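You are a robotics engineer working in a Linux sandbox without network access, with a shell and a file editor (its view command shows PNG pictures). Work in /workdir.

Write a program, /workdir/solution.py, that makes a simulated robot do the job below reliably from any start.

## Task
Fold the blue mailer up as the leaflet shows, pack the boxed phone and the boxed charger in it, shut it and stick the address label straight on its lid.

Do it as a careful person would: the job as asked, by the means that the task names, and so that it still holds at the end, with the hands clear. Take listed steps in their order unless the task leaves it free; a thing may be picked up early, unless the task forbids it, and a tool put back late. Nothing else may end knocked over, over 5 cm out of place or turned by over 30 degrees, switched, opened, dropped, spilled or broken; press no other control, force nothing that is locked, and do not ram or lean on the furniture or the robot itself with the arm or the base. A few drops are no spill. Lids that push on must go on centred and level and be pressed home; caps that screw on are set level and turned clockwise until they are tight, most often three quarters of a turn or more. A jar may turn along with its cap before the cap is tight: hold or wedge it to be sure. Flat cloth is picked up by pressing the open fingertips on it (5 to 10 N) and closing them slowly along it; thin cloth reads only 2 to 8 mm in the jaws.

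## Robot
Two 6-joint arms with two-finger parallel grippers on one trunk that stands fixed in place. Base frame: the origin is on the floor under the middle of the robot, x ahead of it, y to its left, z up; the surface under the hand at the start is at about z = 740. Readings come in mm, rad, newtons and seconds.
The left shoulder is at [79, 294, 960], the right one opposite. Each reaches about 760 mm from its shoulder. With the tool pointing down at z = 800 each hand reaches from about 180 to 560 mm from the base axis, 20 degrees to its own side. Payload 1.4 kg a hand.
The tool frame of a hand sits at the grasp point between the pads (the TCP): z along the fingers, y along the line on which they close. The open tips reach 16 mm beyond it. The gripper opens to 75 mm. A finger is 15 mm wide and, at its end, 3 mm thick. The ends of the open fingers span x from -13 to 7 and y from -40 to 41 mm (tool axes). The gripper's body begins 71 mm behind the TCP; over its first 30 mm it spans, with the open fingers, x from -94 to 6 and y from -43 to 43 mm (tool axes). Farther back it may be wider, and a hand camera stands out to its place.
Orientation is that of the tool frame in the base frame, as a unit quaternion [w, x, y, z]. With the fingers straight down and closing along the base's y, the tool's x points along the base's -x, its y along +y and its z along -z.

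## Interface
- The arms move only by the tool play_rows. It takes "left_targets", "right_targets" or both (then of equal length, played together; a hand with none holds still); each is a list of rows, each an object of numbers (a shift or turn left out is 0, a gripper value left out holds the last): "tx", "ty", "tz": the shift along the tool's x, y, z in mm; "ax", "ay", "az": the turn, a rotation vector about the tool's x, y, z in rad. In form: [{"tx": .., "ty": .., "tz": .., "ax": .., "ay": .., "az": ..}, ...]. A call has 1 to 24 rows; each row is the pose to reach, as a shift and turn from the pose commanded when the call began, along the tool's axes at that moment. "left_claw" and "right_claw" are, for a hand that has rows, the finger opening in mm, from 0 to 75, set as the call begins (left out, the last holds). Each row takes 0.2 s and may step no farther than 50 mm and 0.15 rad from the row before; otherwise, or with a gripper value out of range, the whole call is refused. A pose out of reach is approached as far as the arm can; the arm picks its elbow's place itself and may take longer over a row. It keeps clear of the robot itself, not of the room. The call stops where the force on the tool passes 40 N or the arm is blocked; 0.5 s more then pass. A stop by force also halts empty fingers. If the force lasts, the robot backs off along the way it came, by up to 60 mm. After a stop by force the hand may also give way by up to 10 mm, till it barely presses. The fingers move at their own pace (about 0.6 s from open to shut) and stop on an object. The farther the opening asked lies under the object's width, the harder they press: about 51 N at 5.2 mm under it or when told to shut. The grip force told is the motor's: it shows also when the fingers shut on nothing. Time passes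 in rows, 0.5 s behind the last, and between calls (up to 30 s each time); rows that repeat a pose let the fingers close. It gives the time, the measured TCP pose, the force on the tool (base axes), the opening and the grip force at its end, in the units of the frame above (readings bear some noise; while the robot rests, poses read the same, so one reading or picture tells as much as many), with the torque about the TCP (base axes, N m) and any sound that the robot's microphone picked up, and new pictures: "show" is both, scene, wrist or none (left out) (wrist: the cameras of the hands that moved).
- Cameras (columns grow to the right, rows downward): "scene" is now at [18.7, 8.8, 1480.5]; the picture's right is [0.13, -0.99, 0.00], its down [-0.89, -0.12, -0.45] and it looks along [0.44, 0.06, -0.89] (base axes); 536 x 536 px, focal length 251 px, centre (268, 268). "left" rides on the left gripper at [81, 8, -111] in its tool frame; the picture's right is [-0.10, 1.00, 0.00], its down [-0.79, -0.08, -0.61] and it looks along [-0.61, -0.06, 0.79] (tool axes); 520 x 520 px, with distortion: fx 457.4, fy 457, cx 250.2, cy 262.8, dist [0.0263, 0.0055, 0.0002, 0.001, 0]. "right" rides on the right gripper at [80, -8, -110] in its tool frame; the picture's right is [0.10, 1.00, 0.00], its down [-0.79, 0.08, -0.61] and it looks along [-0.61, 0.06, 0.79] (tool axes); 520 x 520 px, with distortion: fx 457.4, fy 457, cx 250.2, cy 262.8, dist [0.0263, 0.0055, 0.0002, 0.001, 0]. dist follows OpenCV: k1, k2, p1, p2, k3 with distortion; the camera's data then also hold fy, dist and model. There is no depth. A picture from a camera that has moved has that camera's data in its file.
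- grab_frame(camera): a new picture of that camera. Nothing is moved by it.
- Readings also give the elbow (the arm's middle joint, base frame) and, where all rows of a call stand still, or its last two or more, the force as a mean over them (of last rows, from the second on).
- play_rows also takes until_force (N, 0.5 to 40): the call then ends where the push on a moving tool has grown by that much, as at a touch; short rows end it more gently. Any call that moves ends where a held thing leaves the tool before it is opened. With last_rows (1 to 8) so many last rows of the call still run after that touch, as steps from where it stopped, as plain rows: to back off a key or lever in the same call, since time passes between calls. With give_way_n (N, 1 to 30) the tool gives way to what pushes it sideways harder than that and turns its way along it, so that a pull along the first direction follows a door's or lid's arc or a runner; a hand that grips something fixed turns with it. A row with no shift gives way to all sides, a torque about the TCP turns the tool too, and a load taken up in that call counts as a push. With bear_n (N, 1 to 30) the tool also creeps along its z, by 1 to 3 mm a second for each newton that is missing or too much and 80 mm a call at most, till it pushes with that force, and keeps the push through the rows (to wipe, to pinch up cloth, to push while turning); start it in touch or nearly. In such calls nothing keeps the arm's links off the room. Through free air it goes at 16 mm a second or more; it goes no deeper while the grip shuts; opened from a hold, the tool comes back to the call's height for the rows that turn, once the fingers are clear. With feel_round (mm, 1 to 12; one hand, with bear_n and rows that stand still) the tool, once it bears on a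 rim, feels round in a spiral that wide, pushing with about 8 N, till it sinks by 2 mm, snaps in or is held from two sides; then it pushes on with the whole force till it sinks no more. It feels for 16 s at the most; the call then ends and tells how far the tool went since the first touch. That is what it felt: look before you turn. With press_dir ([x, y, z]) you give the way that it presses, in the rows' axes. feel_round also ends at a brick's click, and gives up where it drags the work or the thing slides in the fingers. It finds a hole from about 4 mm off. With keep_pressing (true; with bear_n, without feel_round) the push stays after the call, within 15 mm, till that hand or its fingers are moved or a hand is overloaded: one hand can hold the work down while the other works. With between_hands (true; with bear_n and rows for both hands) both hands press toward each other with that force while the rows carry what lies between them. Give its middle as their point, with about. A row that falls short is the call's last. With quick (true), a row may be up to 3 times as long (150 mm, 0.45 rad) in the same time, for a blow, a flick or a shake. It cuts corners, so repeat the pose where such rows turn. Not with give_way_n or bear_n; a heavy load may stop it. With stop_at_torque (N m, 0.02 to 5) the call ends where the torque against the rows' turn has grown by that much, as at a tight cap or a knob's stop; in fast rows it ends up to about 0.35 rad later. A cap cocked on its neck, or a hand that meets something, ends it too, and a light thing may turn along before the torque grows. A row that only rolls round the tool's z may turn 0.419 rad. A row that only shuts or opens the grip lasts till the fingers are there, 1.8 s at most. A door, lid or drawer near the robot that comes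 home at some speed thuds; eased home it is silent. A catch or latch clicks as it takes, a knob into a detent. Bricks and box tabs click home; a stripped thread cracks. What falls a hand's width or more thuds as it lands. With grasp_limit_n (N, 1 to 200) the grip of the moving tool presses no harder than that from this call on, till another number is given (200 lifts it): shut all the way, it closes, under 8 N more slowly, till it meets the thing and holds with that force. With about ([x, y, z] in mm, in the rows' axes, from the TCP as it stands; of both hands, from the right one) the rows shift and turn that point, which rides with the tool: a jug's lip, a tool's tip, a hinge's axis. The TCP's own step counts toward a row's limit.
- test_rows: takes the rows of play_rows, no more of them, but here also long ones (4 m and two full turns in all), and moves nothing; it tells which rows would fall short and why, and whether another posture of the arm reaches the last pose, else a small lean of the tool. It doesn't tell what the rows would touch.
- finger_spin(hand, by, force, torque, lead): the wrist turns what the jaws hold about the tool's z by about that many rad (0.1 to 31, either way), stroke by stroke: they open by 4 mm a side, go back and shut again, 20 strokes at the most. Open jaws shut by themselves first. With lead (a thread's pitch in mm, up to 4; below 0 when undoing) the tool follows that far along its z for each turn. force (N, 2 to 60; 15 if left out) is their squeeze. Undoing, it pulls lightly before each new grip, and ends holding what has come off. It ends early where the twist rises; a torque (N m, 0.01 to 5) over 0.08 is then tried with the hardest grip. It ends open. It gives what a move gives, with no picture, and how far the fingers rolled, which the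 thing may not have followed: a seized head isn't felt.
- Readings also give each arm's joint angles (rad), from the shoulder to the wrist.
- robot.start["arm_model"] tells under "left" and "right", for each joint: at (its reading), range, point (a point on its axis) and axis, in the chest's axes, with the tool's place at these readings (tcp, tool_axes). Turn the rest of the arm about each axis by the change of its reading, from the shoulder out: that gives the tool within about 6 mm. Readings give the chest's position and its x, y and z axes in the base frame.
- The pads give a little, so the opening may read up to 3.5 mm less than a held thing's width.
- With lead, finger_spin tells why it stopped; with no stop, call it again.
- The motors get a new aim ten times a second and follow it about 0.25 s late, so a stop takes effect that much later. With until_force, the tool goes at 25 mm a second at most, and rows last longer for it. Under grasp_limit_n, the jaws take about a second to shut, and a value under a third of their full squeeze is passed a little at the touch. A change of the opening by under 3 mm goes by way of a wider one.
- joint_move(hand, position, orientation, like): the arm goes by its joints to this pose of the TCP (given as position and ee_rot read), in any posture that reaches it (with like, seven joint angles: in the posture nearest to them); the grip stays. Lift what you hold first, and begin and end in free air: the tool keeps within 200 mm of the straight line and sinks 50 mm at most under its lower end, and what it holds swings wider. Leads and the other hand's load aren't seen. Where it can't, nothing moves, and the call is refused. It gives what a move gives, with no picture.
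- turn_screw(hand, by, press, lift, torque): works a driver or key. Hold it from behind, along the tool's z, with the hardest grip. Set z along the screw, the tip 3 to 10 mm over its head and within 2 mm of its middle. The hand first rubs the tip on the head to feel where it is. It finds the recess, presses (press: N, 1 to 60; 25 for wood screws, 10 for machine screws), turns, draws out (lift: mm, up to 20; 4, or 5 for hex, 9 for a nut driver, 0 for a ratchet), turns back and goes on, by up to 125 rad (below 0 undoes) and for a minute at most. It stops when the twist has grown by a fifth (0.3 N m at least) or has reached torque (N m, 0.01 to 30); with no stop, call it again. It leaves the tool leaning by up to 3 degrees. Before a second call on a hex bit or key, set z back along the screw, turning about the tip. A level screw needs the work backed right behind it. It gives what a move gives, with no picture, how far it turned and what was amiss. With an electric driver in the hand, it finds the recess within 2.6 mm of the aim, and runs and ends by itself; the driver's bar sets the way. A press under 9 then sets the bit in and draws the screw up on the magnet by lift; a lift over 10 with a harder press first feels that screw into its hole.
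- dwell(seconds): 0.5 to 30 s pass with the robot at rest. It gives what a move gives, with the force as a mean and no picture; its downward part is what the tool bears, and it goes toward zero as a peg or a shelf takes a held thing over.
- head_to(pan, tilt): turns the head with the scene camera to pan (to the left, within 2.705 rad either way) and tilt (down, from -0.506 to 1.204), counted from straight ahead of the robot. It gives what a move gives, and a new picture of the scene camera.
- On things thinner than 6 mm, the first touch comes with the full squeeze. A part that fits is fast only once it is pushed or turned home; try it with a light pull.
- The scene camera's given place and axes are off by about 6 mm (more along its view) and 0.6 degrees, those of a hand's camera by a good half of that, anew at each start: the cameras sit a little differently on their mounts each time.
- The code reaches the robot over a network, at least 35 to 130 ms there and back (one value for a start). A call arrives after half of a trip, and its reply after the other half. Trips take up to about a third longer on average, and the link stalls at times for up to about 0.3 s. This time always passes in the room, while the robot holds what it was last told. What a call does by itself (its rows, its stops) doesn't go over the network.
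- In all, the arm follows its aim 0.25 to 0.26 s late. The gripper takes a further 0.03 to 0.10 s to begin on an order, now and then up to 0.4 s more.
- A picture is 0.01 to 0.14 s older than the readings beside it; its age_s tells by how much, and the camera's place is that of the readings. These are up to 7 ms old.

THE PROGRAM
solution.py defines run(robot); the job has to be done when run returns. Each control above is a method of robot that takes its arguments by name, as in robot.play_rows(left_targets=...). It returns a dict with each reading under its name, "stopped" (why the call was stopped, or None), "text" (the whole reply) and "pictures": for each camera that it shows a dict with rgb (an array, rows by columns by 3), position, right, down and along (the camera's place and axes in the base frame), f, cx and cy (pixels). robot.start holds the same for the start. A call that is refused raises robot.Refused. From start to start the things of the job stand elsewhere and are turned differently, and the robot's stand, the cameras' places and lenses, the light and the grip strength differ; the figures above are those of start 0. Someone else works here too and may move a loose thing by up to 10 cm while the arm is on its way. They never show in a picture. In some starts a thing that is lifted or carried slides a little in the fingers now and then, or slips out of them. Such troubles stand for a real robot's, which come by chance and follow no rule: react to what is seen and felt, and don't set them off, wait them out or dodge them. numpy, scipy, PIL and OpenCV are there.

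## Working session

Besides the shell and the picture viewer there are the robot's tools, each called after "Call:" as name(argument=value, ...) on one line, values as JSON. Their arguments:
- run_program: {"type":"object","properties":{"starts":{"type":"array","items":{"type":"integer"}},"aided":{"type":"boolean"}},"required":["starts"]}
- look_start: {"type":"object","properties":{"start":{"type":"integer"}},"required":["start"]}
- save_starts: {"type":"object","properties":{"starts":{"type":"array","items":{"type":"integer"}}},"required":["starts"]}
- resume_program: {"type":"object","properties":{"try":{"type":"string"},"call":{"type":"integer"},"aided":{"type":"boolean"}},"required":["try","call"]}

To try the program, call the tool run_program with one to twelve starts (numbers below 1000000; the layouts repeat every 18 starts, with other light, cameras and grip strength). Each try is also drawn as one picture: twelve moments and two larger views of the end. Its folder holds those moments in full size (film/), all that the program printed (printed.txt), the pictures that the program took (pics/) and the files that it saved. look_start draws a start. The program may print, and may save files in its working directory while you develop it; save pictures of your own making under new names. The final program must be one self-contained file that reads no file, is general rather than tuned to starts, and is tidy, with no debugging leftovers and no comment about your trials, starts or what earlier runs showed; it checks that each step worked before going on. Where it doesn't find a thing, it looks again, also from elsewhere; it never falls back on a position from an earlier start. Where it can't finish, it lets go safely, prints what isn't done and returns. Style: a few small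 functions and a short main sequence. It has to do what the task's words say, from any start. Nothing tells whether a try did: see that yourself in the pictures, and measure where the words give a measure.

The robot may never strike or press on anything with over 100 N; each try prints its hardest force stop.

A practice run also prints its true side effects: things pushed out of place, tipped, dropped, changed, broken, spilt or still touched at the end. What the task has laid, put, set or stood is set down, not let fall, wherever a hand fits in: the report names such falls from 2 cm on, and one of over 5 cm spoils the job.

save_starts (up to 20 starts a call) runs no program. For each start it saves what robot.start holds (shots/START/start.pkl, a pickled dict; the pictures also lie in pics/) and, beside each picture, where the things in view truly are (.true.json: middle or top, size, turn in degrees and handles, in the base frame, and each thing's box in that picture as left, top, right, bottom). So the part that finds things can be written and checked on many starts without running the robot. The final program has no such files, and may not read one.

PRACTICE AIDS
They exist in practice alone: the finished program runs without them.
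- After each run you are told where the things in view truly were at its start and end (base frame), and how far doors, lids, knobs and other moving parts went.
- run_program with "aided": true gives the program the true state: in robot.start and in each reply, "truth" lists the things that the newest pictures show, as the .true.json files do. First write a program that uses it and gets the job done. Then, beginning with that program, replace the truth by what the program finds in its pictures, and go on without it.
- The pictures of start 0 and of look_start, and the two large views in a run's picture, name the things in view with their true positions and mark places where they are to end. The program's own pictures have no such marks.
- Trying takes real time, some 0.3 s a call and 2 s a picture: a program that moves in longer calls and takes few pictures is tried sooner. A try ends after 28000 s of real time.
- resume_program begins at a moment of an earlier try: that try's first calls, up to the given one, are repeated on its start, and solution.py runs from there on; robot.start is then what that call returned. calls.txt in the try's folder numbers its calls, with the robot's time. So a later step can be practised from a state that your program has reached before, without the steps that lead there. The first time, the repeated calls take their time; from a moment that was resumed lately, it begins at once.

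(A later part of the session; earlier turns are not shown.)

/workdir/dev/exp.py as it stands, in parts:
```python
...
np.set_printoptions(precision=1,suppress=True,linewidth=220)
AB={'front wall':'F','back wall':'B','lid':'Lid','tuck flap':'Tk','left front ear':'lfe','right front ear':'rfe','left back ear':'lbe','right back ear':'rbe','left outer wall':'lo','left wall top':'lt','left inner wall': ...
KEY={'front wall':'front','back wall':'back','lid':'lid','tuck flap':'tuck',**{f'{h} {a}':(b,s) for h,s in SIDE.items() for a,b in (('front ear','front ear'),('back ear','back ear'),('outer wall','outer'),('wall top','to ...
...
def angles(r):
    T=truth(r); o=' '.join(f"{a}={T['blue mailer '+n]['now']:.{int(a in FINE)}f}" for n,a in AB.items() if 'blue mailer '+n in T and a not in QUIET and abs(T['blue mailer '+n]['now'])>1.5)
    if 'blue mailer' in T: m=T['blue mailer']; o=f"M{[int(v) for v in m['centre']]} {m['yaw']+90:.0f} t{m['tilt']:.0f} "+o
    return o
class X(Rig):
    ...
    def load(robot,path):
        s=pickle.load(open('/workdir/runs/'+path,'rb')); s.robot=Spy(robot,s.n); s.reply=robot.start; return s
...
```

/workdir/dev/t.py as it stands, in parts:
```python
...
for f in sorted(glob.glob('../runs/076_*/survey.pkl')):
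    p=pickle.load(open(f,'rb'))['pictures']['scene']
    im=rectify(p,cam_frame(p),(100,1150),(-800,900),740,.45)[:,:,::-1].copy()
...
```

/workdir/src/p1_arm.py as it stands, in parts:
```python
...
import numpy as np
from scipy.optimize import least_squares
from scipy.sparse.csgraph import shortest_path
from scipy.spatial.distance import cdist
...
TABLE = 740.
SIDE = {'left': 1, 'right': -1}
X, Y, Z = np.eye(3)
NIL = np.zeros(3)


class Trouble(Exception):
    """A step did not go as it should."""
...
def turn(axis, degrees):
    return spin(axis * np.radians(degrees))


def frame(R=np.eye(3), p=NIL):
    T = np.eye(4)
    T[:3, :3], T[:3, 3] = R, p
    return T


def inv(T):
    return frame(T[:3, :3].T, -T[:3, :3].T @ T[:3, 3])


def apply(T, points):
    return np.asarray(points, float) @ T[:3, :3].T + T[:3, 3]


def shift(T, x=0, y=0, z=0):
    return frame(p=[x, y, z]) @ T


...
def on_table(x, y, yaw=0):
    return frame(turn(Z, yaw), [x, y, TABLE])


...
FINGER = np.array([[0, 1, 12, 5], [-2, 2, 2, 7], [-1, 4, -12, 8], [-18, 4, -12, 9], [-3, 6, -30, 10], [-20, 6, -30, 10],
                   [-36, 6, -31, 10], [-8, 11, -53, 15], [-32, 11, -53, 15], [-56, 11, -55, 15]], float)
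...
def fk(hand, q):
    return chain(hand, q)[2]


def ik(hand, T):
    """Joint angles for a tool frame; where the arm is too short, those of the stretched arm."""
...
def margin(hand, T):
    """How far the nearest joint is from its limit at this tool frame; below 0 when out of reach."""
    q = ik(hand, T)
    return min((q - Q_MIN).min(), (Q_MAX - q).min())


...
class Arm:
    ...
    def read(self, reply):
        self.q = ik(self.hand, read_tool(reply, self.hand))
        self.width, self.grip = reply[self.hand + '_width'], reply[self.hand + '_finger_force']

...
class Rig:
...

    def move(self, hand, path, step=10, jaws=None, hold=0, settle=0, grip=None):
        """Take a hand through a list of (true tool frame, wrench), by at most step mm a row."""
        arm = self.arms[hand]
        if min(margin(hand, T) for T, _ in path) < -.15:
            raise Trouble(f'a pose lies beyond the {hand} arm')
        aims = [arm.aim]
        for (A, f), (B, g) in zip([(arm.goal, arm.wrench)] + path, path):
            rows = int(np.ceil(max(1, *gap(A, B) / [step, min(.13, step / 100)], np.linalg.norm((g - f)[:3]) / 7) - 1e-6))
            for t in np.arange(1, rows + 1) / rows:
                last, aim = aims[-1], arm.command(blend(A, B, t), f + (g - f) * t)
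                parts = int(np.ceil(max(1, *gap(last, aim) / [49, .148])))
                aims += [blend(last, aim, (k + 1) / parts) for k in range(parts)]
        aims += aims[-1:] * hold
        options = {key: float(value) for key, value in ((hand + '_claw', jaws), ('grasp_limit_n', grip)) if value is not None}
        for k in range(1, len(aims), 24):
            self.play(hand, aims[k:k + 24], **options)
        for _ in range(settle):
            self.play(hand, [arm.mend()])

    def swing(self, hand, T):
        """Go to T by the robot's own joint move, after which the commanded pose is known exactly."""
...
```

```bash
cd /workdir && for r in 046 047 064 067 068 072 074; do echo "== $r"; cut -c1-190 runs/${r}_start0/log.txt | grep -v 'land miss' | sed -e 's/M\[[0-9]*, [0-9]*, 74[0-9]\]//' -e 's/ro=.*ri=9[0-9]//' | head -26; done 2>/dev/null | head -150
```

```text
== 046
    located 66 [416.  48.] 1.0  1 t0 rfe=1
 70 pin        r [ 20.8 -16.1   3.4] e[-1.2 -2.1  0.4] f[ -0.1   0.2 -16.1] w0 r14 |  1 t0 F=10 B=81 rfe=1 lbe=-17 rbe=-17 r.body~lid:2
 74 F10        l [-113.1   19.8    4.7] e[ 1.9 -0.2  1.7] f[ 6.3 -0.6 -4. ] w0 r9 r [ 19.8 -15.8   3.2] e[-2.2 -1.8  0.2] f[ -2.6   0.3 -13.3] w0 r13 |  1 t0 F=9 B=81 rfe=1 lb
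 75 F20        l [-109.8   20.    15.7] e[2.2 0.  2.7] f[ 5.  -0.1  0.7] w0 r8 r [ 19.8 -15.7   3.3] e[-2.2 -1.7  0.3] f[ -2.6   0.4 -13.5] w0 r12 |  1 t0 F=20 B=81 rfe=1 lbe=
 76 F40        l [-101.5   19.5   32.4] e[ 0.  -2.5  0.4] f[ 5.2  0.1 -1.3] w0 r7 r [ 19.9 -15.8   3.4] e[-2.1 -1.8  0.4] f[ -2.5   0.3 -13.4] w0 r13 |  1 t0 F=37 B=81 rfe=1 l
 77 F60        l [-88.6  25.   43.8] e[-3.6 -3.  -1.2] f[3.5 1.1 1.2] w0 r5 r [ 22.6 -14.8   4. ] e[ 0.6 -0.8  1. ] f[ -2.4   0.  -13.4] w0 r12 |  -2 t1 F=48 B=81 rfe=1 lbe=-1
 78 F90        l [-78.6  39.8  38.5] e[-22.6  -2.2  -8.5] f[ 5.6  0.8 -1.8] w0 r8 r [ 27.4 -13.9   3.5] e[5.4 0.1 0.5] f[ -3.1  -0.4 -12.1] w0 r11 |  -10 t0 F=42 B=81 rfe=1 lb
 79 F135       l [-60.   63.   16.6] e[-42.    3.  -21.4] f[ 4.8  1.1 -0.3] w0 r9 r [ 31.3 -17.8   3.2] e[ 9.3 -3.8  0.2] f[ -2.5  -0.1 -13.1] w0 r12 |  -24 t0 F=18 B=79 rfe=1
 80 press      l [-56.9  72.7   5.8] e[  3.1   9.7 -10.9] f[-0.8  2.  -0.8] w0 r5 |  -24 t0 F=18 B=79 rfe=1 lbe=-17 rbe=-17 rw=-1 l.fing~front:3 r.body~lid:0
 81 press      l [-58.   74.7   3.3] e[-1.1  2.  -2.5] f[  4.2   0.5 -12.8] w0 r19 |  -24 t0 F=18 B=79 rfe=1 lbe=-17 rbe=-17 rw=-1 l.fing~front:0 l.fing~front ear+:3 r.body~li
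 82 press      l [-56.9  74.6   2.9] e[ 1.1 -0.1 -0.4] f[  4.9   0.9 -15.8] w0 r21 |  -24 t0 F=18 B=79 rfe=1 lbe=-17 rbe=-17 rw=-1 l.fing~front:0 l.fing~front ear+:3 r.body~li
 83 back       l [-83.3  40.7  46. ] e[-2.3 -1.3 -1. ] f[-1.7  1.9  3.8] w0 r5 |  -24 t0 F=23 B=79 rfe=1 lbe=-17 rbe=-17 rw=-1 r.body~lid:0
    located 87 [454.   54.1] -24.0  -24 t0 F=23 rfe=1 rbe=-17 rw=-1
KEEP front 87
 91 pin        r [  3.9 -32.3   2.9] e[-1.1 -2.3 -0.1] f[ -0.5  -0.9 -14.6] w0 r15 |  -24 t0 F=23 B=78 rfe=1 lbe=-17 rbe=-17 rw=-1 
KEEP pin 91
 94 start      l [-66.8 158.   48. ] e[ 8.3 43.2 35. ] f[ 11.5 -19.4 -18.1] w0 r33 |  -24 t0 F=23 B=78 rfe=1 rbe=-17 rw=-1 
 95 e85        l [-31.6  87.9   8.9] e[ -9.5 -10.7  -4.1] f[1.8 1.7 4.3] w0 r3 |  -24 t0 F=23 B=78 rfe=1 lbe=-17 rbe=-17 rw=-1 
 96 e165       l [-46.9  56.7  12.7] e[-8.7 -2.9 -0.3] f[-0.1 -0.4 -1.3] w0 r9 |  -24 t0 F=23 B=78 rfe=1 lbe=-17 rbe=-17 rw=-1 
MARGIN off left -1.0
== 047
   ! 42 ['the left forearm leant on something, up to 9 N']
 42 out        l [-41.5 151.2 148.6] e[-1.5  1.2 -1.4] f[-0.   0.4  2.1] w0 r5 |  0 t0  
    located 43 [379.3  31.3] 0.0  0 t0 
KEEP out 43
 47 land       l [-93.4   8.5   2.9] e[-0.2 -1.5 -0.5] f[ 0.1  0.4 -5.4] w56 r6 |  0 t0 F=5 B=39 
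 48 close      l [-96.4   9.7   6.4] e[-6.9 -0.3  3.2] f[ 1.4  0.3 -9.5] w31 r10 |  0 t0 F=7 B=39 
 49 F45        l [-99.5  14.1  29.1] e[-7.5  4.1 -9.7] f[-0.4 -0.3  0.6] w0 r3 |  0 t0 F=10 B=39 
 50 F90        l [-60.9  14.4  46.4] e[ -9.3   4.4 -11.8] f[-0.4 -0.2 -0.2] w0 r5 |  0 t0 F=10 B=39 
MARGIN turn left -0.3405951690651172
== 064
    located 221 [384.  30.] -2.0  -2 t0 
226 top        r [ 168.1 -182.8   21.4] e[-1.4 -0.6  2.4] f[ 0.3  0.1 -7.7] w30 r7 |  -2 t0 B=84 
227 drag       r [  60.3 -210.4   21.5] e[ 0.8 -3.2  2.5] f[-2.6 -0.8 -8.1] w30 r9 |  -2 t0 B=84 
   pack boxed phone 0.23 318.0 -10
233 above      r [  63.6 -208.7   28.6] e[-0.7  0.2 -1.4] f[ 0.4 -0.1 -0.9] w75 r3 |  -2 t0 F=84 B=84 
236 grip       r [  64.  -207.6    3.8] e[-0.3  1.3 -1.2] f[ 0.1 -0.1 -0.3] w56 r3 |  -2 t0 F=84 B=84 
239 carry      r [-0.5  1.9 94.2] e[-0.5  1.9  1.2] f[ 0.4  0.  -0.5] w56 r1 |  -2 t0 F=84 B=84 
242 set        r [-0.6 -2.8  6.7] e[-0.6 -2.8 -0.3] f[ 0.1  0.3 -3.1] w56 r8 |  -2 t0 F=84 B=84 Lid=-5 
245 out        r [ -50.5 -235.4  106.6] e[-0.5 -0.4 -2.4] f[ 0.1 -0.4  1.7] w65 r8 |  -2 t0 F=83 B=83 
    boxed phone [-0.  1. 12.] 178.0 0
    boxed charger [  -7.2 -309.4   10. ] 77.0 0
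   pack boxed charger 0.23 349.0 -10
249 above      r [  -8.7 -310.7   28.3] e[-1.5 -1.2 -1.7] f[-0.1 -0.3  2.6] w75 r6 |  -2 t0 F=83 
252 grip       r [  -4.8 -309.     4.6] e[ 2.4  0.4 -0.4] f[ 0.   0.  -0.8] w46 r2 |  -2 t0 F=83 
255 carry      r [-1.5  1.3 93.4] e[-1.5  1.3  0.4] f[ 0.1 -0.4  1.6] w46 r8 |  -2 t0 F=83 B=83 
258 set        r [-1.3 -2.  26.4] e[-1.3 -2.   0.4] f[ 0.4  0.2 -3.4] w46 r6 |  -2 t0 F=83 B=83 Lid=-2 
261 out        r [ -50.8 -235.6  107.8] e[-0.8 -0.6 -1.2] f[ 0.2 -0.3  0.3] w56 r1 |  -2 t0 F=83 B=83 Lid=-2 
    boxed phone [-0.  1. 12.] 178.0 0
    boxed charger [-2.  -1.1 32. ] 178.0 0
    located 263 [384.4  30. ] -2.0  -2 t0 F=83 Lid=-2
KEEP packed 263
267 pin        r [-22.2 -92.7  65.6] e[-0.2 -3.7 -0.4] f[ -0.    0.5 -15.9] w0 r11 |  -2 t0 F=83 B=83 Lid=-2 
271 w50        l [ 44.6 107.3 106.8] e[-2.4  1.3  3.8] f[-1.2 -2.8 -2.5] w30 r8 |  9 t2 F=83 B=86 Lid=6 lw=6 rw=-7 r.fing~wing-:2
272 w95        l [ 61.   74.7 121.3] e[ 3.  -5.3 18.3] f[ 2.  -5.  -8.7] w62 r9 | M[361, 35, 754] 11 t8 F=83 B=87 Lid=5 r.fing~wing-:4
273 w130       l [ 76.4  48.1 133.2] e[13.4 -5.9 30.2] f[  3.   -5.2 -12.2] w62 r12 | M[362, 33, 765] 11 t14 F=83 B=87 Lid=3 rw=-3 
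274 squeeze    l [ 60.9  52.5 117.1] e[ 2.9 -1.5 14.1] f[ 0.3 -1.2 -3.3] w0 r3 | M[364, 32, 769] 11 t17 F=83 B=87 lw=2 rw=-2 l.fing~lid:0 l.fing~tuck:0 l.fing~wing+:0 l.body~tuck:4
== 067
    located 264 [384.4  30. ] -2.2  -2 t0 F=83 Lid=-2
268 pin        r [-10.9 -20.5  43.4] e[-2.9 -2.5  1.4] f[  0.5   0.  -15.8] w0 r13 |  -2 t0 F=83 B=83 Lid=-2 
272 w30        l [ 65.8 117.8 108.4] e[4.3 0.2 0.4] f[-2.7 -1.2 -0.6] w61 r10 |  -2 t0 F=83 B=91 Lid=8 lw=19 l.fing~wing+:0
273 w60        l [ 49.2 105.3 109.6] e[2.7 0.  1.6] f[-1.4 -2.2 -0.7] w62 r11 |  -2 t0 F=83 B=91 Lid=6 lw=59 l.fing~wing+:3
274 w100       l [ 47.4  78.5 110.7] e[ 3.7 -2.7  2.7] f[-0.7 -1.3 -0.1] w62 r4 |  -2 t0 F=83 B=91 Lid=3 lw=108 l.fing~wing+:4
275 w140       l [ 59.4  57.6 109.4] e[ 4.1 -2.1  1.4] f[ 1.  -1.  -0.5] w62 r10 |  -2 t0 F=83 B=91 Lid=-2 lw=145 l.fing~wing+:3
276 squeeze    l [ 51.   59.5 106.6] e[ 0.   1.5 -1.4] f[-0.1 -0.4 -0.3] w6 r6 |  -2 t0 F=83 B=89 lw=172 l.fing~lid:0 l.fing~tuck:0 l.fing~wing+:0
278 off        l [  6.2 168.6 159.1] e[-0.8  0.6  1.1] f[0.1 0.1 0.7] w44 r4 |  -2 t0 F=83 B=89 lw=95 
    located 282 [384.  30.] -2.0  -2 t0 lw=95
286 pin        l [-10.3  19.1  42.3] e[-2.3  1.1  0.3] f[  0.6  -0.3 -15.8] w0 r11 |  -2 t0 F=83 B=89 lw=95 
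290 w30        r [  63.1 -117.6  105. ] e[ 1.7  0.1 -3. ] f[-2.7  0.4  0.8] w62 r9 |  -2 t0 F=83 B=91 Lid=6 lw=95 rw=29 r.fing~wing-:2
291 w60        r [  48.7 -104.6  108.8] e[2.3 0.8 0.8] f[-1.2  2.1 -0.6] w62 r11 |  -2 t0 F=83 B=91 Lid=6 lw=95 rw=61 r.fing~wing-:4
292 w100       r [ 47.7 -79.3 111. ] e[4.  1.9 3. ] f[-0.1  2.  -0.9] w62 r4 |  -2 t0 F=83 B=91 Lid=2 lw=95 rw=106 r.fing~wing-:4
293 w140       r [ 56.4 -59.  107.9] e[ 1.1  0.7 -0.1] f[ 1.2  1.2 -0.6] w62 r7 |  -2 t0 F=83 B=91 Lid=-2 lw=95 rw=138 r.fing~wing-:2
294 squeeze    r [ 51.6 -58.5 106.4] e[ 0.6 -0.5 -1.6] f[-0.3 -0.1 -0.1] w6 r4 |  -2 t0 F=83 B=89 Lid=2 Tk=-4 lw=95 rw=172 r.fing~lid:0 r.fing~tuck:0 r.fing~wing-:0
296 off        r [   6.1 -169.   155.5] e[-0.9 -1.  -2.5] f[-0.6 -1.3  2.7] w44 r5 |  -2 t0 F=83 B=89 lw=95 rw=95 
    located 300 [384.  30.] -2.0  -2 t0 lw=95 rw=95
KEEP wings 300
304 pin        l [-16.2  91.4  64.2] e[-1.2  2.4 -1.8] f[  0.1   0.2 -19. ] w0 r16 |  -2 t0 F=83 B=89 lw=95 rw=95 
307 astride    r [ 51.6 -34.4 196.8] e[ 0.   0.6 -1.1] f[ 0.3  0.4 -0.8] w36 r3 |  -2 t0 F=84 B=89 lw=95 rw=95 
308 pinch      r [ 51.7 -34.  197. ] e[ 0.1  1.  -0.9] f[ 0.1 -0.1  0.2] w2 r2 |  -2 t0 F=84 B=89 Lid=2 lw=95 rw=95 r.fing~tuck:0
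309 t40        r [ 30.9 -34.5 190.1] e[-6.1  0.5 -1. ] f[ 3.1  2.1 -1.7] w2 r6 |  -2 t0 F=84 B=89 Lid=4 Tk=33 lw=95 rw=95 r.fing~tuck:0
310 t82        r [ 26.7 -32.9 170.7] e[-3.5  2.1 -1.7] f[ 0.9 -0.1  0.4] w2 r4 |  -2 t0 F=84 B=88 Lid=2 Tk=76 lw=95 rw=95 r.fing~tuck:0
311 open       r [ 16.7 -32.9 159.5] e[-1.5  2.1  1.5] f[-0.6 -0.5 -2.3] w30 r3 |  -2 t0 F=84 B=88 Lid=7 Tk=64 lw=95 rw=95 r.fing~tuck:0
312 t120       r [ 19.1 -34.1 148.6] e[12.8  0.9 20.9] f[ 2.1  2.2 -6.4] w56 r1 |  -2 t0 F=84 B=88 Lid=6 Tk=56 lw=95 rw=95 r.fing~tuck:0
313 t140       r [ 33.8 -35.7 138.9] e[18.3 -0.7 20.5] f[-0.1  0.1 -4.5] w56 r6 |  -2 t0 F=84 B=88 Lid=8 Tk=49 lw=95 rw=95 r.fing~lid:2 r.fing~tuck:0
== 068
    located 301 [384.  30.] -2.0  -2 t0 lw=95 rw=95
305 pin        l [-15.5  90.9  64.3] e[-0.5  1.9 -1.7] f[ -0.1   0.6 -18. ] w0 r14 |  -2 t0 F=83 B=89 lw=95 rw=95 
308 astride    r [ 63.4 -34.1 196.8] e[ 1.5  0.9 -1.8] f[ 0.3  0.4 -0.8] w50 r7 |  -2 t0 F=83 B=89 lw=95 rw=95 
309 pinch      r [ 62.  -32.7 198.9] e[0.1 2.3 0.3] f[ 0.1 -0.3  0.3] w2 r1 |  -2 t0 F=83 B=89 Lid=-3 lw=95 rw=95 r.fing~tuck:0
310 t50        r [ 58.8 -34.4 190. ] e[-2.6  0.6  1. ] f[ 4.2  1.9 -1.5] w2 r6 |  -2 t0 F=84 B=84 Lid=-4 Tk=47 lw=95 rw=95 r.fing~tuck:0
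311 t96        r [ 56.6 -33.2 165.8] e[-2.3  1.8 -0.8] f[ 2.1 -0.6  0.5] w2 r5 |  -1 t0 F=84 B=83 Lid=-9 Tk=93 lw=95 rw=95 r.fing~tuck:0
312 o9         r [ 49.  -35.7 161.9] e[ 1.2 -0.7 -0.7] f[-1.5 -1.8 -1.6] w8 r6 |  -1 t0 F=84 B=83 Lid=5 Tk=79 lw=95 rw=95 r.fing~tuck:0
313 o17        r [ 33.4 -36.8 157.4] e[ 1.5 -1.8  3.6] f[-0.6 -1.4 -3. ] w17 r4 |  -1 t0 F=84 B=84 Lid=12 Tk=71 lw=95 rw=95 r.fing~tuck:0
314 o27        r [ 25.6 -36.3 153.1] e[ 5.5 -1.3 11.7] f[-0.5 -0.9 -4.3] w27 r4 |  -1 t0 F=84 B=86 Lid=11 Tk=70 lw=95 rw=95 r.fing~tuck:0
315 t125       r [ 34.2 -36.1 156.8] e[13.  -1.1 22.1] f[ 0.9  0.7 -5.3] w27 r2 |  -1 t0 F=84 B=86 Lid=5 Tk=69 lw=95 rw=95 r.fing~tuck:0
316 t142       r [ 52.8 -36.1 154.7] e[17.1 -1.1 26.7] f[ 1.3  0.8 -5.1] w27 r6 |  -1 t0 F=84 B=86 Tk=66 lw=95 rw=95 r.fing~tuck:0 r.fing~wing-:4
317 back       r [ 17.2 -36.  165.5] e[ 0.5 -1.   2.1] f[ 2.1  2.3 -2.3] w27 r4 |  -1 t0 F=84 B=91 Lid=5 Tk=50 lw=95 rw=95 r.fing~tuck:0
318 off        r [-22.  -70.8 186.6] e[ 0.3 -0.4  3. ] f[-1.4 -1.5  1. ] w40 r4 |  -1 t0 F=84 B=91 Tk=48 lw=95 rw=95 
KEEP tuck 318
== 072
327 behind     r [ 86.9  38.9 139.4] e[-0.4  0.9 -0. ] f[ 0.5  0.4 -1. ] w0 r4 |  -1 t0 F=84 B=91 Tk=48 
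328 l40        r [  5.5  38.1 130. ] e[ 6.5  0.1 -0.3] f[-2.8 -0.3 -1. ] w0 r12 |  -1 t0 F=84 B=91 Lid=35 Tk=48 
331 w54/1      r [-29.6  35.9 134.7] e[-2.   0.1  0.3] f[-0.5  0.4  0.2] w54 r8 |  -1 t0 F=84 B=91 Lid=43 Tk=51 
334 t58/2      r [-31.6  35.9 130.4] e[-0.6 -0.9 -0.4] f[ 0.8  0.5 -1. ] w55 r4 |  -1 t0 F=84 B=91 Lid=43 Tk=58 
336 t70/1      r [-30.5  37.  126.2] e[-1.  -1.6 -0.9] f[ 1.3  1.6 -1.7] w52 r4 |  -1 t0 F=84 B=91 Lid=44 Tk=70 
338 t82/1      r [-28.6  41.  124.2] e[-1.3  0.7  0.3] f[ 1.9  1.1 -0.4] w49 r1 |  -1 t0 F=84 B=91 Lid=44 Tk=79 
340 t94/1      r [-24.4  42.3 123.1] e[0.  0.7 1.8] f[ 2.7  1.1 -2.5] w46 r5 |  -1 t0 F=84 B=91 Lid=43 Tk=90 
342 t106/1     r [-21.   41.4 119.5] e[ 0.1 -1.3  0.3] f[ 3.5  1.4 -1.5] w41 r3 |  -1 t0 F=85 B=91 Lid=44 Tk=102 
344 t116/1     r [-15.8  43.4 117.8] e[ 2.   0.4 -0.8] f[ 3.   1.5 -4.1] w37 r7 |  -1 t0 F=85 B=91 Lid=42 Tk=116 r.fing~lid:2 r.fing~tuck:4
    snap 345 scene   -1 t0 F=85 B=91 Lid=42 Tk=116
348 l50/2      r [-22.9  44.8 106.9] e[ 1.6  0.9 -1.8] f[ 0.2 -0.2 -0.4] w37 r4 |  -1 t0 F=85 B=91 Lid=51 Tk=117 r.fing~lid:2 r.fing~tuck:3
351 l58/2      r [-28.4  46.2  97.7] e[ 1.5  1.6 -0.4] f[ 0.1 -0.2 -0.7] w37 r5 |  -1 t0 F=85 B=91 Lid=57 Tk=118 r.fing~lid:1 r.fing~tuck:2
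354 l66/2      r [-32.4  46.9  86.4] e[ 1.1  1.7 -0.3] f[-0.6 -1.3  0.1] w37 r3 |  -1 t0 F=85 B=91 Lid=66 Tk=118 r.fing~lid:2 r.fing~tuck:3
    snap 355 scene   -1 t0 F=85 B=91 Lid=66 Tk=118
KEEP entered 355
356 o48        r [-37.7  42.4  93.8] e[ 9.2 -1.1  6.2] f[-0.5  0.3 -2.9] w48 r1 |  -1 t0 F=85 B=91 Lid=61 Tk=102 
357 open       r [-49.7  38.9  91.5] e[ 7.4 -0.3 -1.8] f[-2.4  0.3 -2.1] w60 r4 |  -1 t0 F=85 B=91 Lid=68 Tk=101 
358 l90        r [-56.8  31.4  66.8] e[ 6.4 -5.7 -1.5] f[-1.2  0.6 -4.1] w60 r7 |  -1 t0 F=85 B=91 Lid=92 Tk=88 
359 home       r [-57.1  30.4  65. ] e[ 6.1 -6.7 -3.4] f[-1.4 -0.4 -8.8] w60 r11 |  -1 t0 F=85 B=91 Lid=92 Tk=88 
360 off        r [-59.6  35.  138.1] e[ 3.7 -2.1 -0.3] f[-0.4 -0.3  0.7] w60 r3 |  -1 t0 F=85 B=91 Lid=91 Tk=88 
KEEP shut 360
    located 364 [385.  31.] -1.0  -1 t0 F=85 Lid=91
== 074
381 above      l [ -5.5 -20.6 113.7] e[-1.8  0.4 -4.7] f[-0.5  0.4  0.8] w0 r3 | F=85 B=91 Lid=91 Tk=88 
      label [ 11.2 -21.7  95. ] [60.0, 80.0, 0.0] -1.0 tilt 48 [ 65. 125.] {}
382 touch      l [-13.1 -21.   98.6] e[-1.2 -0.  -1.7] f[-0.2  0.2  0.5] w0 r2 | F=85 B=91 Lid=91 Tk=88 
      label [  9.2 -19.8  87. ] [60.0, 80.0, 0.0] -1.0 tilt 30 [ 66. 108.] {}
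383 lay        l [-22.2 -19.8  75.9] e[-2.7  1.2 -2.6] f[-0.1  0.3  0.5] w0 r2 | F=85 B=91 Lid=91 Tk=88 
      label [  3.1 -18.9  75. ] [60.0, 80.0, 0.0] -1.0 tilt 2 [64. 85.] {}
384 down       l [-22.3 -21.3  71.4] e[ 0.7 -0.3  5.9] f[ 0.9  0.1 -5.3] w0 r10 | F=85 B=91 Lid=92 Tk=88 
      label [  3.2 -19.9  72. ] [60.0, 80.0, 0.0] -0.0 tilt 3 [63. 82.] {}
385 upright    l [-13.8 -21.   74.4] e[ 9.2 -0.  10.9] f[ -1.4  -0.5 -11. ] w0 r12 | F=85 B=91 Lid=92 Tk=88 
      label [ 12.2 -19.7  77. ] [60.0, 80.0, 0.0] -0.0 tilt 3 [63. 90.] {}
   ! 386 ['stopped in row 1 (left hand): the force on the tool passed its limit at 40 N (the readings are from after the stop); the commanded pose is now the measured one']
386 open8      l [-17.8 -21.   65.5] e[0. 0. 0.] f[ 0.2 -0.1  0.5] w8 r2 | F=85 B=91 Lid=91 Tk=88 
      label [  9.2 -19.8  76. ] [60.0, 80.0, 0.0] -1.0 tilt 3 [63. 90.] {}
387 open18     l [-21.1 -21.2  63.5] e[10.9 -0.2 -0.9] f[-1.1 -0.2 -7.4] w18 r13 | F=85 B=90 Lid=92 Tk=87 
      label [  5.1 -18.8  75. ] [60.0, 80.0, 0.0] -1.0 tilt 3 [63. 86.] {}
388 open30     l [-28.  -21.2  64. ] e[ 9.9 -0.2 -1. ] f[-1.7 -0.3 -6.9] w30 r9 | F=85 B=91 Lid=91 Tk=88 
      label [ -1.9 -18.9  65. ] [60.0, 80.0, 0.0] -1.0 tilt 3 [63. 66.] {}
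389 open42     l [-34.6 -20.9  64.7] e[ 9.3  0.1 -1. ] f[-1.8 -0.4 -7.2] w42 r7 | F=85 B=91 Lid=92 Tk=88 
      label [ -0.9 -18.9  65. ] [60.0, 80.0, 0.0] -1.0 tilt 3 [63. 66.] {}
390 off        l [-42.7 -18.7 102.6] e[ 1.2  2.3 -3.1] f[-0.3 -0.5  1.9] w42 r2 | F=85 B=91 Lid=92 Tk=88 
      label [ -1.9 -18.9  65. ] [60.0, 80.0, 0.0] -1.0 tilt 3 [63. 66.] {}
KEEP laid 390
```

```bash
cd /workdir && ls runs/055_start0/pics runs/067_start0/pics runs/048_start0/pics runs/003_start3/pics | head -70 | tr '\n' ' '; python3 - <<'E'
import cv2,glob,numpy as np
f=sorted(glob.glob('runs/003_start3/pics/*left.png'))[3:4]+sorted(glob.glob('runs/048_start0/pics/*left.png'))[:1]+sorted(glob.glob('runs/062_start0/pics/*right.png'))[:1]+sorted(glob.glob('runs/074_start0/pics/*left.png'))[:1]
s=sorted(glob.glob('runs/055_start0/pics/*scene.png'))[-1:]+sorted(glob.glob('runs/067_start0/pics/*scene.png'))[-8:-7]
print(f,s)
ims=[cv2.imread(x) for x in f]+[cv2.resize(cv2.imread(x)[160:333,170:343],(520,520),interpolation=cv2.INTER_CUBIC) for x in s]
cv2.imwrite('v/a.png',np.vstack([np.hstack(ims[:3]),np.hstack(ims[3:6])]))
E
```

```text
runs/003_start3/pics: 000_left.json 000_left.png 000_right.json 000_right.png 000_scene.json 000_scene.png 001_scene.json 001_scene.png 002_left.json 002_left.png 003_left.json 003_left.png 005_left.json 005_left.png 006_left.json 006_left.png 007_left.json 007_left.png 009_left.json 009_left.png 010_left.json 010_left.png 011_left.json 011_left.png 013_left.json 013_left.png 014_left.json 014_left.png 015_left.json 015_left.png 017_left.json 017_left.png 018_left.json 018_left.png 019_left.json 019_left.png 021_left.json 021_left.png 022_left.json 022_left.png 024_left.json 024_left.png 025_left.json 025_left.png 027_left.json 027_left.png 028_left.json 028_left.png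 029_left.json 029_left.png 031_left.json 031_left.png 032_left.json 032_left.png 034_left.json 034_left.png 036_right.json 036_right.png 038_right.json 038_right.png 039_right.json 039_right.png 041_right.json 041_right.png 042_right.json 042_right.png 044_right.json 044_right.png 045_right.json ['runs/003_start3/pics/005_left.png', 'runs/048_start0/pics/078_left.png', 'runs/062_start0/pics/275_right.png', 'runs/074_start0/pics/449_left.png'] ['runs/055_start0/pics/207_scene.png', 'runs/067_start0/pics/358_scene.png']
```

View /workdir/v/a.png

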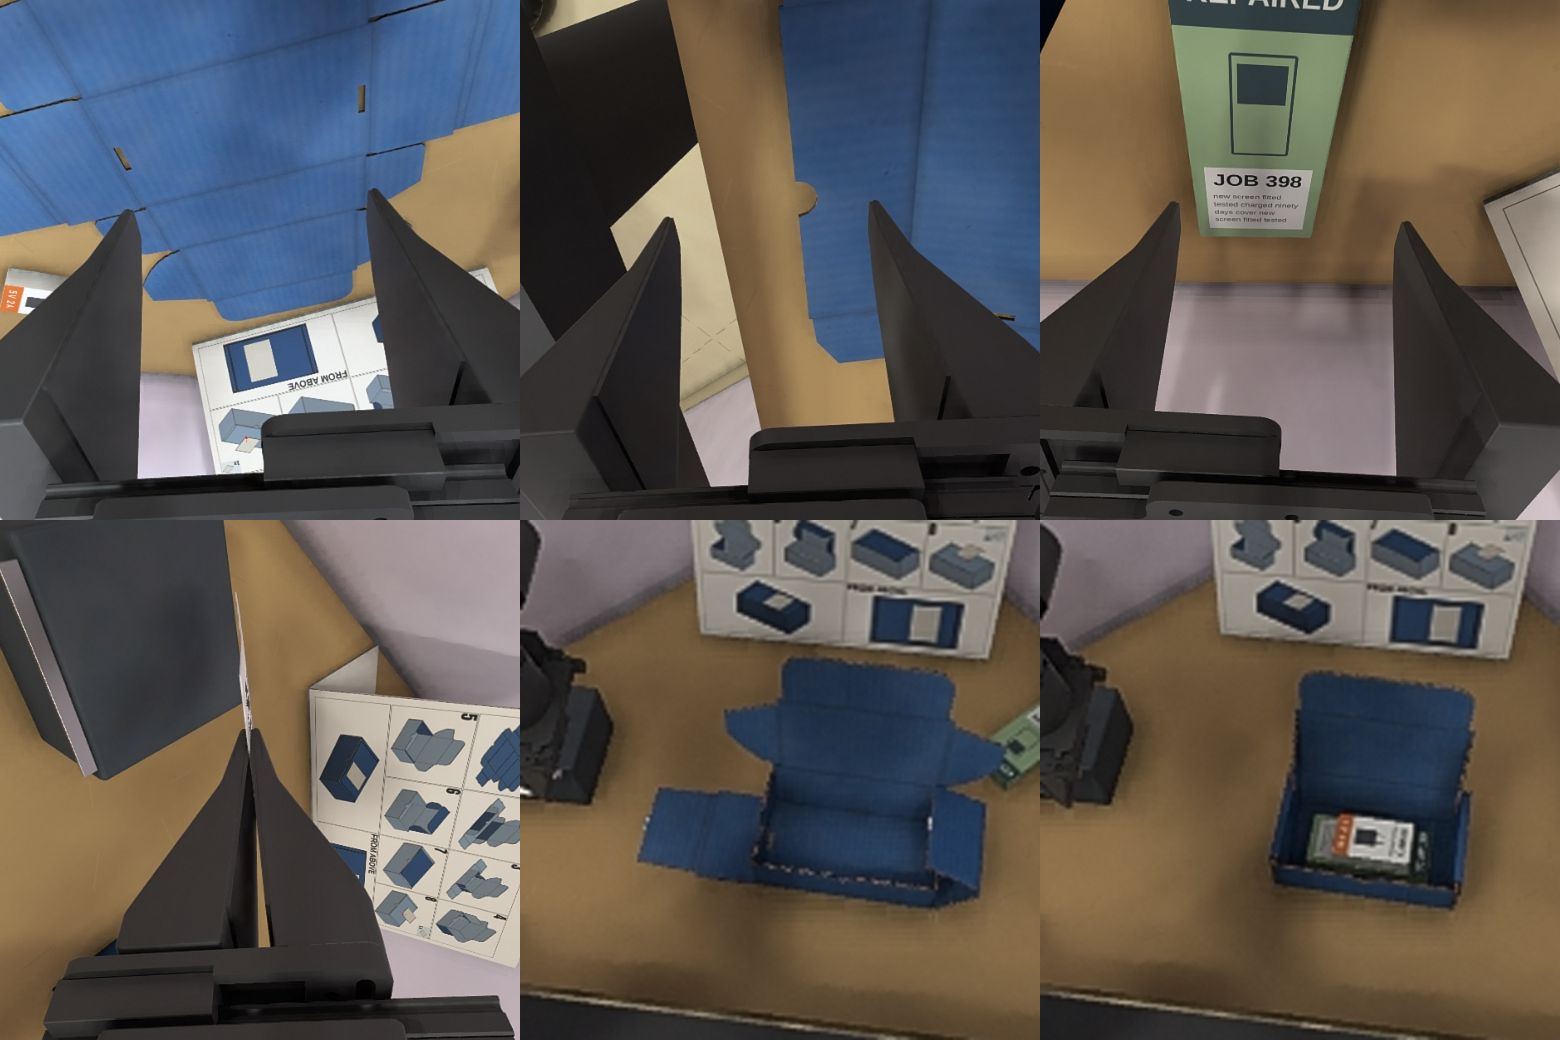

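```bash
cd /workdir && cat > src/p2_world.py <<'E'


# ---------------------------------------------------------------- the things

def blank():
    """Each panel's parent, a point of its crease, the way it runs from there, and its outline on the flat blank.

    The mailer's frame lies under the middle of its base, with x toward the lid; the card is 3 mm thick.
    """
    whole = {'base': (None, 0, 1, [(-51.6, 93.2), (51.6, 93.2)]),
             'front': ('base', -51.6, -1, [(-104.2, 3.5), (-107, 8.3), (-114.6, 10.7), (-114.6, 90), (-51.6, 90)]),
             'back': ('base', 51.6, 1, [(51.6, 90), (114.2, 90)]),
             'lid': ('back', 114.2, 1, [(114.2, 82.5), (215, 82.5)]),
             'tuck': ('lid', 215, 1, [(215, 77.3), (251, 77.3), (261, 74.3), (268, 67.3), (271, 57)])}
    panels = {name: (parent, x * X, way * X, np.array(half + [(a, -b) for a, b in half[::-1]]))
              for name, (parent, x, way, half) in whole.items()}
    for s in (1, -1):
        for name, parent, outline in (
                ('front ear', 'front', [(-112.8, 90), (-111.5, 112), (-98, 137), (-58, 137), (-54.5, 132), (-55, 90)]),
                ('back ear', 'back', [(55, 90), (54.5, 132), (58, 137), (98, 137), (111.5, 112), (112.8, 90)]),
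                ('wing', 'lid', [(116, 82.5), (120.3, 97), (127.3, 110.5), (139.5, 124), (158, 136), (188.3, 136), (207.2, 82.5)]),
                ('outer', 'base', [(-53, 93.2), (-53, 156.3), (53, 156.3), (53, 93.2)]),
                ('top', ('outer', s), [(-48.4, 156.3), (-48.2, 163), (48.2, 163), (48.4, 156.3)]),
                ('inner', ('top', s), [(-48.2, 163), (-46, 223.3), (46, 223.3), (48.2, 163)])):
            panels[name, s] = (parent, outline[0][1] * s * Y, s * Y, (np.array(outline) * [1, s])[::s])
    return panels


PANELS = blank()
BOUNDS = np.array([[[*outline.min(0), 0], [*outline.max(0), 3]] for *_, outline in PANELS.values()])
GOODS = {'phone': (128, 56, 19), 'charger': (78, 46, 20)}
LABEL, FEEDER_TOP, LID_TOP = (80, 60, 0), 75, 63.5


def folded(angles):
    """The frame that takes each panel from the flat blank to where it is at these angles."""
    frames = {}
    for name, (parent, point, way, _) in PANELS.items():
        R, pivot = turn(way[1] * X - way[0] * Y, angles.get(name, 0)), point + 1.5 * Z
        frames[name] = frames.get(parent, np.eye(4)) @ frame(R, pivot - R @ pivot)
    return frames


def block(T, low, high, room):
    """A box, from corner low to corner high of frame T, that the arms should pass at a distance of room."""
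    return inv(T @ frame(p=np.add(low, high) / 2)), np.subtract(high, low) / 2, room


class Thing:
    """Something on the table; its pose, once it is found, lies under its middle, with x along its length."""

    def __init__(self, name, size=None):
        self.name, self.size, self.pose = name, size, None


class Cell(Rig):
    """The arms, and what is known of everything around them."""

    def __init__(self, robot):
        super().__init__(robot)
        self.mailer, self.label = Thing('mailer'), Thing('label', LABEL)
        self.goods = [Thing(name, size) for name, size in GOODS.items()]
        self.angles = dict.fromkeys(list(PANELS)[1:], 0.)
        self.scene_error, self.held = np.zeros(6), None
        self.corner = self.leaflet = self.front = self.feeder = self.place = None

    def blocks(self, without=None):
        base, corner = np.eye(4), on_table(*self.corner, 45)
        blocks = [block(base, [-2000, -2000, 0], [2000, 2000, TABLE], 12), block(base, [-77, -405, 873], [150, 405, 893], 15),
                  block(base, [-50, -50, 873], [50, 50, 1500], 50),
                  block(corner, [0, -2000, 0], [500, 2000, 2000], 20), block(corner, [-2000, -500, 0], [2000, 0, 2000], 20)[:0] or
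                  block(on_table(*self.corner, -45), [0, -2000, 0], [500, 2000, 2000], 20),
                  block(on_table(self.leaflet, self.corner[1]), [0, -250, 0], [200, 250, 250], 15),
                  block(self.feeder, [-21, -62, -FEEDER_TOP], [105, 62, 0], 15)]
        blocks += [block(good.pose, np.multiply(good.size, [-.5, -.5, 0]), np.multiply(good.size, [.5, .5, 1]), 12)
                   for good in self.goods if good is not without]
        return blocks + [block(self.mailer.pose @ T, *bounds, 12) for T, bounds in zip(folded(self.angles).values(), BOUNDS)]


# ---------------------------------------------------------------- getting about

# Places to try on a way: so far back along the fingers, then so far ahead, to the hand's own side, and up.
DETOURS = ((0, 0, 0, 40), (0, 0, 0, 90), (0, 0, 0, 160), (45, 0, 0, 0), (110, 0, 0, 0), (0, 0, 90, 0), (0, -40, 0, 70),
           (30, 0, 130, 60), (30, -80, 40, 110), (30, -60, 200, 40), (60, -40, 120, 170))


class Space:
    """What one arm has to keep clear of."""

    def __init__(self, cell, hand, width, without=None):
        self.hand, self.arm, self.width = hand, cell.arms[hand], width
        self.frames, self.halves, self.wanted = map(np.array, zip(*cell.blocks(without)))
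        self.other = cell.arms[OTHER[hand]].shape

    def room(self, q):
        """The room that is left to each obstacle, beyond what is wanted, at joint angles q."""
        balls = self.arm.balls(q, self.width)
        beyond = np.abs(self.frames[:, :3, :3] @ balls[:, :3].T + self.frames[:, :3, 3:]) - self.halves[:, :, None]
        away = np.linalg.norm(np.maximum(beyond, 0), axis=1) + np.minimum(beyond.max(1), 0) - balls[:, 3]
        apart = cdist(balls[:, :3], self.other[:, :3]) - balls[:, 3:] - self.other[:, 3]
        return np.r_[away.min(1) - self.wanted, apart.min() - 15, apart[2 * len(FINGER):, 2 * len(FINGER):].min() - 50]

    def ease(self, poses):
        """How well the arm reaches all these poses: above 0 if it does, 20 at best."""
        reach = 100 * min(margin(self.hand, T) for T in poses) - 4
        return reach if reach < 0 else min(20, reach, *(self.room(ik(self.hand, T)).min() + 8 for T in poses))

    def route(self, start, goal):
        """Joint angles to pass from one tool frame to another: the shortest way that leaves the most room."""
        spots = [shift(T @ frame(p=-back * Z), x, y * SIDE[self.hand], z) for T in (start, goal) for back, x, y, z in DETOURS]
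        nodes = np.array([ik(self.hand, T) for T in [start, goal] + [T for T in spots if margin(self.hand, T) > .03]])
        cost, tried = 350 * cdist(nodes, nodes) + 30, set()
        while True:
            came, way = shortest_path(cost, indices=0, return_predecessors=True)[1], [1]
            while way[0]:
                way.insert(0, came[way[0]])
            new = set(zip(way, way[1:])) - tried
            if not new:
                return nodes[way]
            for a, b in new:
                cost[a, b] += 6 * sum((np.minimum(self.room(q), 0) ** 2).sum() for q in between(nodes[a], nodes[b], .055))
            tried |= new


def between(a, b, step):
    return np.linspace(a, b, int(np.linalg.norm(b - a) / step) + 2)[1:]


def travel(cell, hand, T, jaws=None, force=NIL, without=None):
    """Take a hand to T through free air, slowly where it is tight; the jaws change where there is the most room."""
    arm = cell.arms[hand]
    if margin(hand, T) < -.05:
        raise Trouble(f'a pose lies beyond the {hand} arm')
    if not arm.sure:
        cell.swing(hand, shift(arm.aim, z=15))
    space = Space(cell, hand, max(arm.width, jaws or 0), without)
    nodes = space.route(arm.goal, T)
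    joints = [nodes[0]]
    for a, b in zip(nodes, nodes[1:]):
        tight = min(space.room(q).min() for q in between(a, b, .1)) < 10
        joints += [*between(a, b, .06 if tight else .11), b]
    path = [(fk(hand, q), np.r_[force, NIL]) for q in joints[:-1]]
    change = 0 if jaws is None or abs(jaws - arm.width) < 3 else int(np.argmax([min(space.room(q).min(), 15) for q in joints[:-1]]))
    if change:
        cell.move(hand, path[:change], step=48)
    cell.move(hand, path[change:], step=48, jaws=jaws, hold=max(0, 3 + change - len(path)))


def aim_camera(hand, target, R, distance):
    """The tool frame, turned by R, whose camera has the target in plain view at this distance."""
    return frame(R, target - R @ ([81, 8 * SIDE[hand], -111] + distance * np.array([-.45, 0, .89])))


class Hand:
    """A hand that is moved in the frame of a thing; with side -1 that frame is mirrored, left for right."""

    def __init__(self, cell, name, side=1, thing=None):
        self.cell, self.name, self.arm, self.thing = cell, name, cell.arms[name], thing or cell.mailer
        self.flip = np.diag([1., side, 1, 1])

    def world(self, T):
        return self.thing.pose @ self.flip @ T @ self.flip

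    def local(self, T):
        return self.flip @ inv(self.thing.pose) @ T @ self.flip

    @property
    def pose(self):
        return self.local(self.arm.pose)

    @property
    def goal(self):
        return self.local(self.arm.goal)

    def tip(self, jaw=0):
        return apply(self.pose, [0, jaw, 16])

    def go(self, *path, **options):
        """Move through poses, each alone or paired with the force (and torque) that the fingertips are to exert."""
        R = (self.thing.pose @ self.flip)[:3, :3]
        pairs = [item if isinstance(item, tuple) else (item, NIL) for item in path]
        self.cell.move(self.name, [(self.world(T), np.r_[R @ push[:3], self.flip[1, 1] * R @ np.r_[push, NIL][3:6]])
                                   for T, push in pairs], **options)

    def travel(self, T, jaws=None, **options):
        travel(self.cell, self.name, self.world(T), jaws, **options)

    def press(self, T, push, jaws, within=6):
        """Set the fingertips down at T, again if they land too far off, and bear on them."""
        push = np.array(push, float)
        self.travel(shift(T, z=25), jaws)
        for _ in range(3):
            self.go(shift(T, z=6), step=10, settle=1)
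            self.go(shift(T, z=-1), (shift(T, z=-1), .15 * push), (T, .4 * push), (T, push), step=3.5)
            miss = (self.tip() - apply(T, 16 * Z))[:2]
            if np.linalg.norm(miss) < within:
                break
            self.go(T, shift(T, z=12), step=6)
        else:
            self.go(shift(T, z=-1), (T, .4 * push), (T, push), step=3.5)

    def lift(self, height=15, **options):
        self.go(self.pose, shift(self.pose, z=height), **options)

    def follow(self, T, push, tries=3, **options):
        """Move to T against springy card, pushing harder for what the tips still miss; returns the push."""
        for _ in range(tries):
            self.go((T, push), step=8, **options)
            miss, options = apply(T, 16 * Z) - self.tip(), {}
            if np.linalg.norm(miss) < 2.2:
                break
            push = push + miss * [.22, .22, .4]
            push /= max(1, np.linalg.norm(push) / 12)
        return push
E
python3 - <<'E'
import re
p='/workdir/src/p2_world.py'; s=open(p).read()
s=s.replace("""        base, corner = np.eye(4), on_table(*self.corner, 45)
""","""        base = np.eye(4)
""").replace("""                  block(corner, [0, -2000, 0], [500, 2000, 2000], 20), block(corner, [-2000, -500, 0], [2000, 0, 2000], 20)[:0] or
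                  block(on_table(*self.corner, -45), [0, -2000, 0], [500, 2000, 2000], 20),
""","""                  *(block(on_table(*self.corner, yaw), [0, -2000, 0], [500, 2000, 2000], 20) for yaw in (45, -45)),
""")
open(p,'w').write(s)
p='/workdir/src/p1_arm.py'; s=open(p).read()
s=s.replace("SIDE = {'left': 1, 'right': -1}\n","SIDE = {'left': 1, 'right': -1}\nHAND = {1: 'left', -1: 'right'}\nOTHER = {'left': 'right', 'right': 'left'}\n")
s=s.replace("from scipy.optimize import least_squares\n","")
s=s.replace("""        options = {key: float(value) for key, value in ((hand + '_claw', jaws), ('grasp_limit_n', grip)) if value is not None}
""","""        options = {} if jaws is None else {hand + '_claw': float(jaws), 'grasp_limit_n': float(grip)}
""").replace("settle=0, grip=None)","settle=0, grip=200)")
open(p,'w').write(s)
import pickle,json
r=pickle.load(open('/workdir/runs/076_start1/survey.pkl','rb')); print(r.keys(), r['pictures']['scene'].keys())
t=json.load(open('/workdir/shots/1/pics/000_scene.true.json'))
t=t if isinstance(t,list) else t.get('things',t)
for x in t:
    if 'mailer ' not in x['name']: print(x)
E
grep -h "label\|feeder" runs/076_start1/printed.txt | head
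```

```text
dict_keys(['stopped', 'text', 'taken', 'pictures']) dict_keys(['position', 'right', 'down', 'along', 'f', 'cx', 'cy', 'age_s', 'rgb'])
{'name': 'blue mailer', 'centre': [463.0, 248.0, 741.0], 'size': [186.0, 103.0, 3.0], 'yaw': -98.0, 'tilt': 0, 'foot_top_z': [740.0, 743.0], 'box': [223, 231, 288, 278]}
{'name': 'boxed phone', 'centre': [478.0, -124.0, 749.0], 'size': [56.0, 128.0, 19.0], 'yaw': -39.0, 'tilt': 0, 'foot_top_z': [740.0, 759.0], 'box': [357, 265, 394, 309]}
{'name': 'boxed charger', 'centre': [563.0, 17.0, 750.0], 'size': [46.0, 78.0, 20.0], 'yaw': 147.0, 'tilt': 0, 'foot_top_z': [740.0, 760.0]}
{'name': 'address label', 'centre': [390.0, 582.0, 815.0], 'size': [60.0, 80.0, 0.0], 'yaw': -79.0, 'tilt': 0, 'foot_top_z': [815.0, 816.0], 'box': [141, 214, 157, 237]}
```

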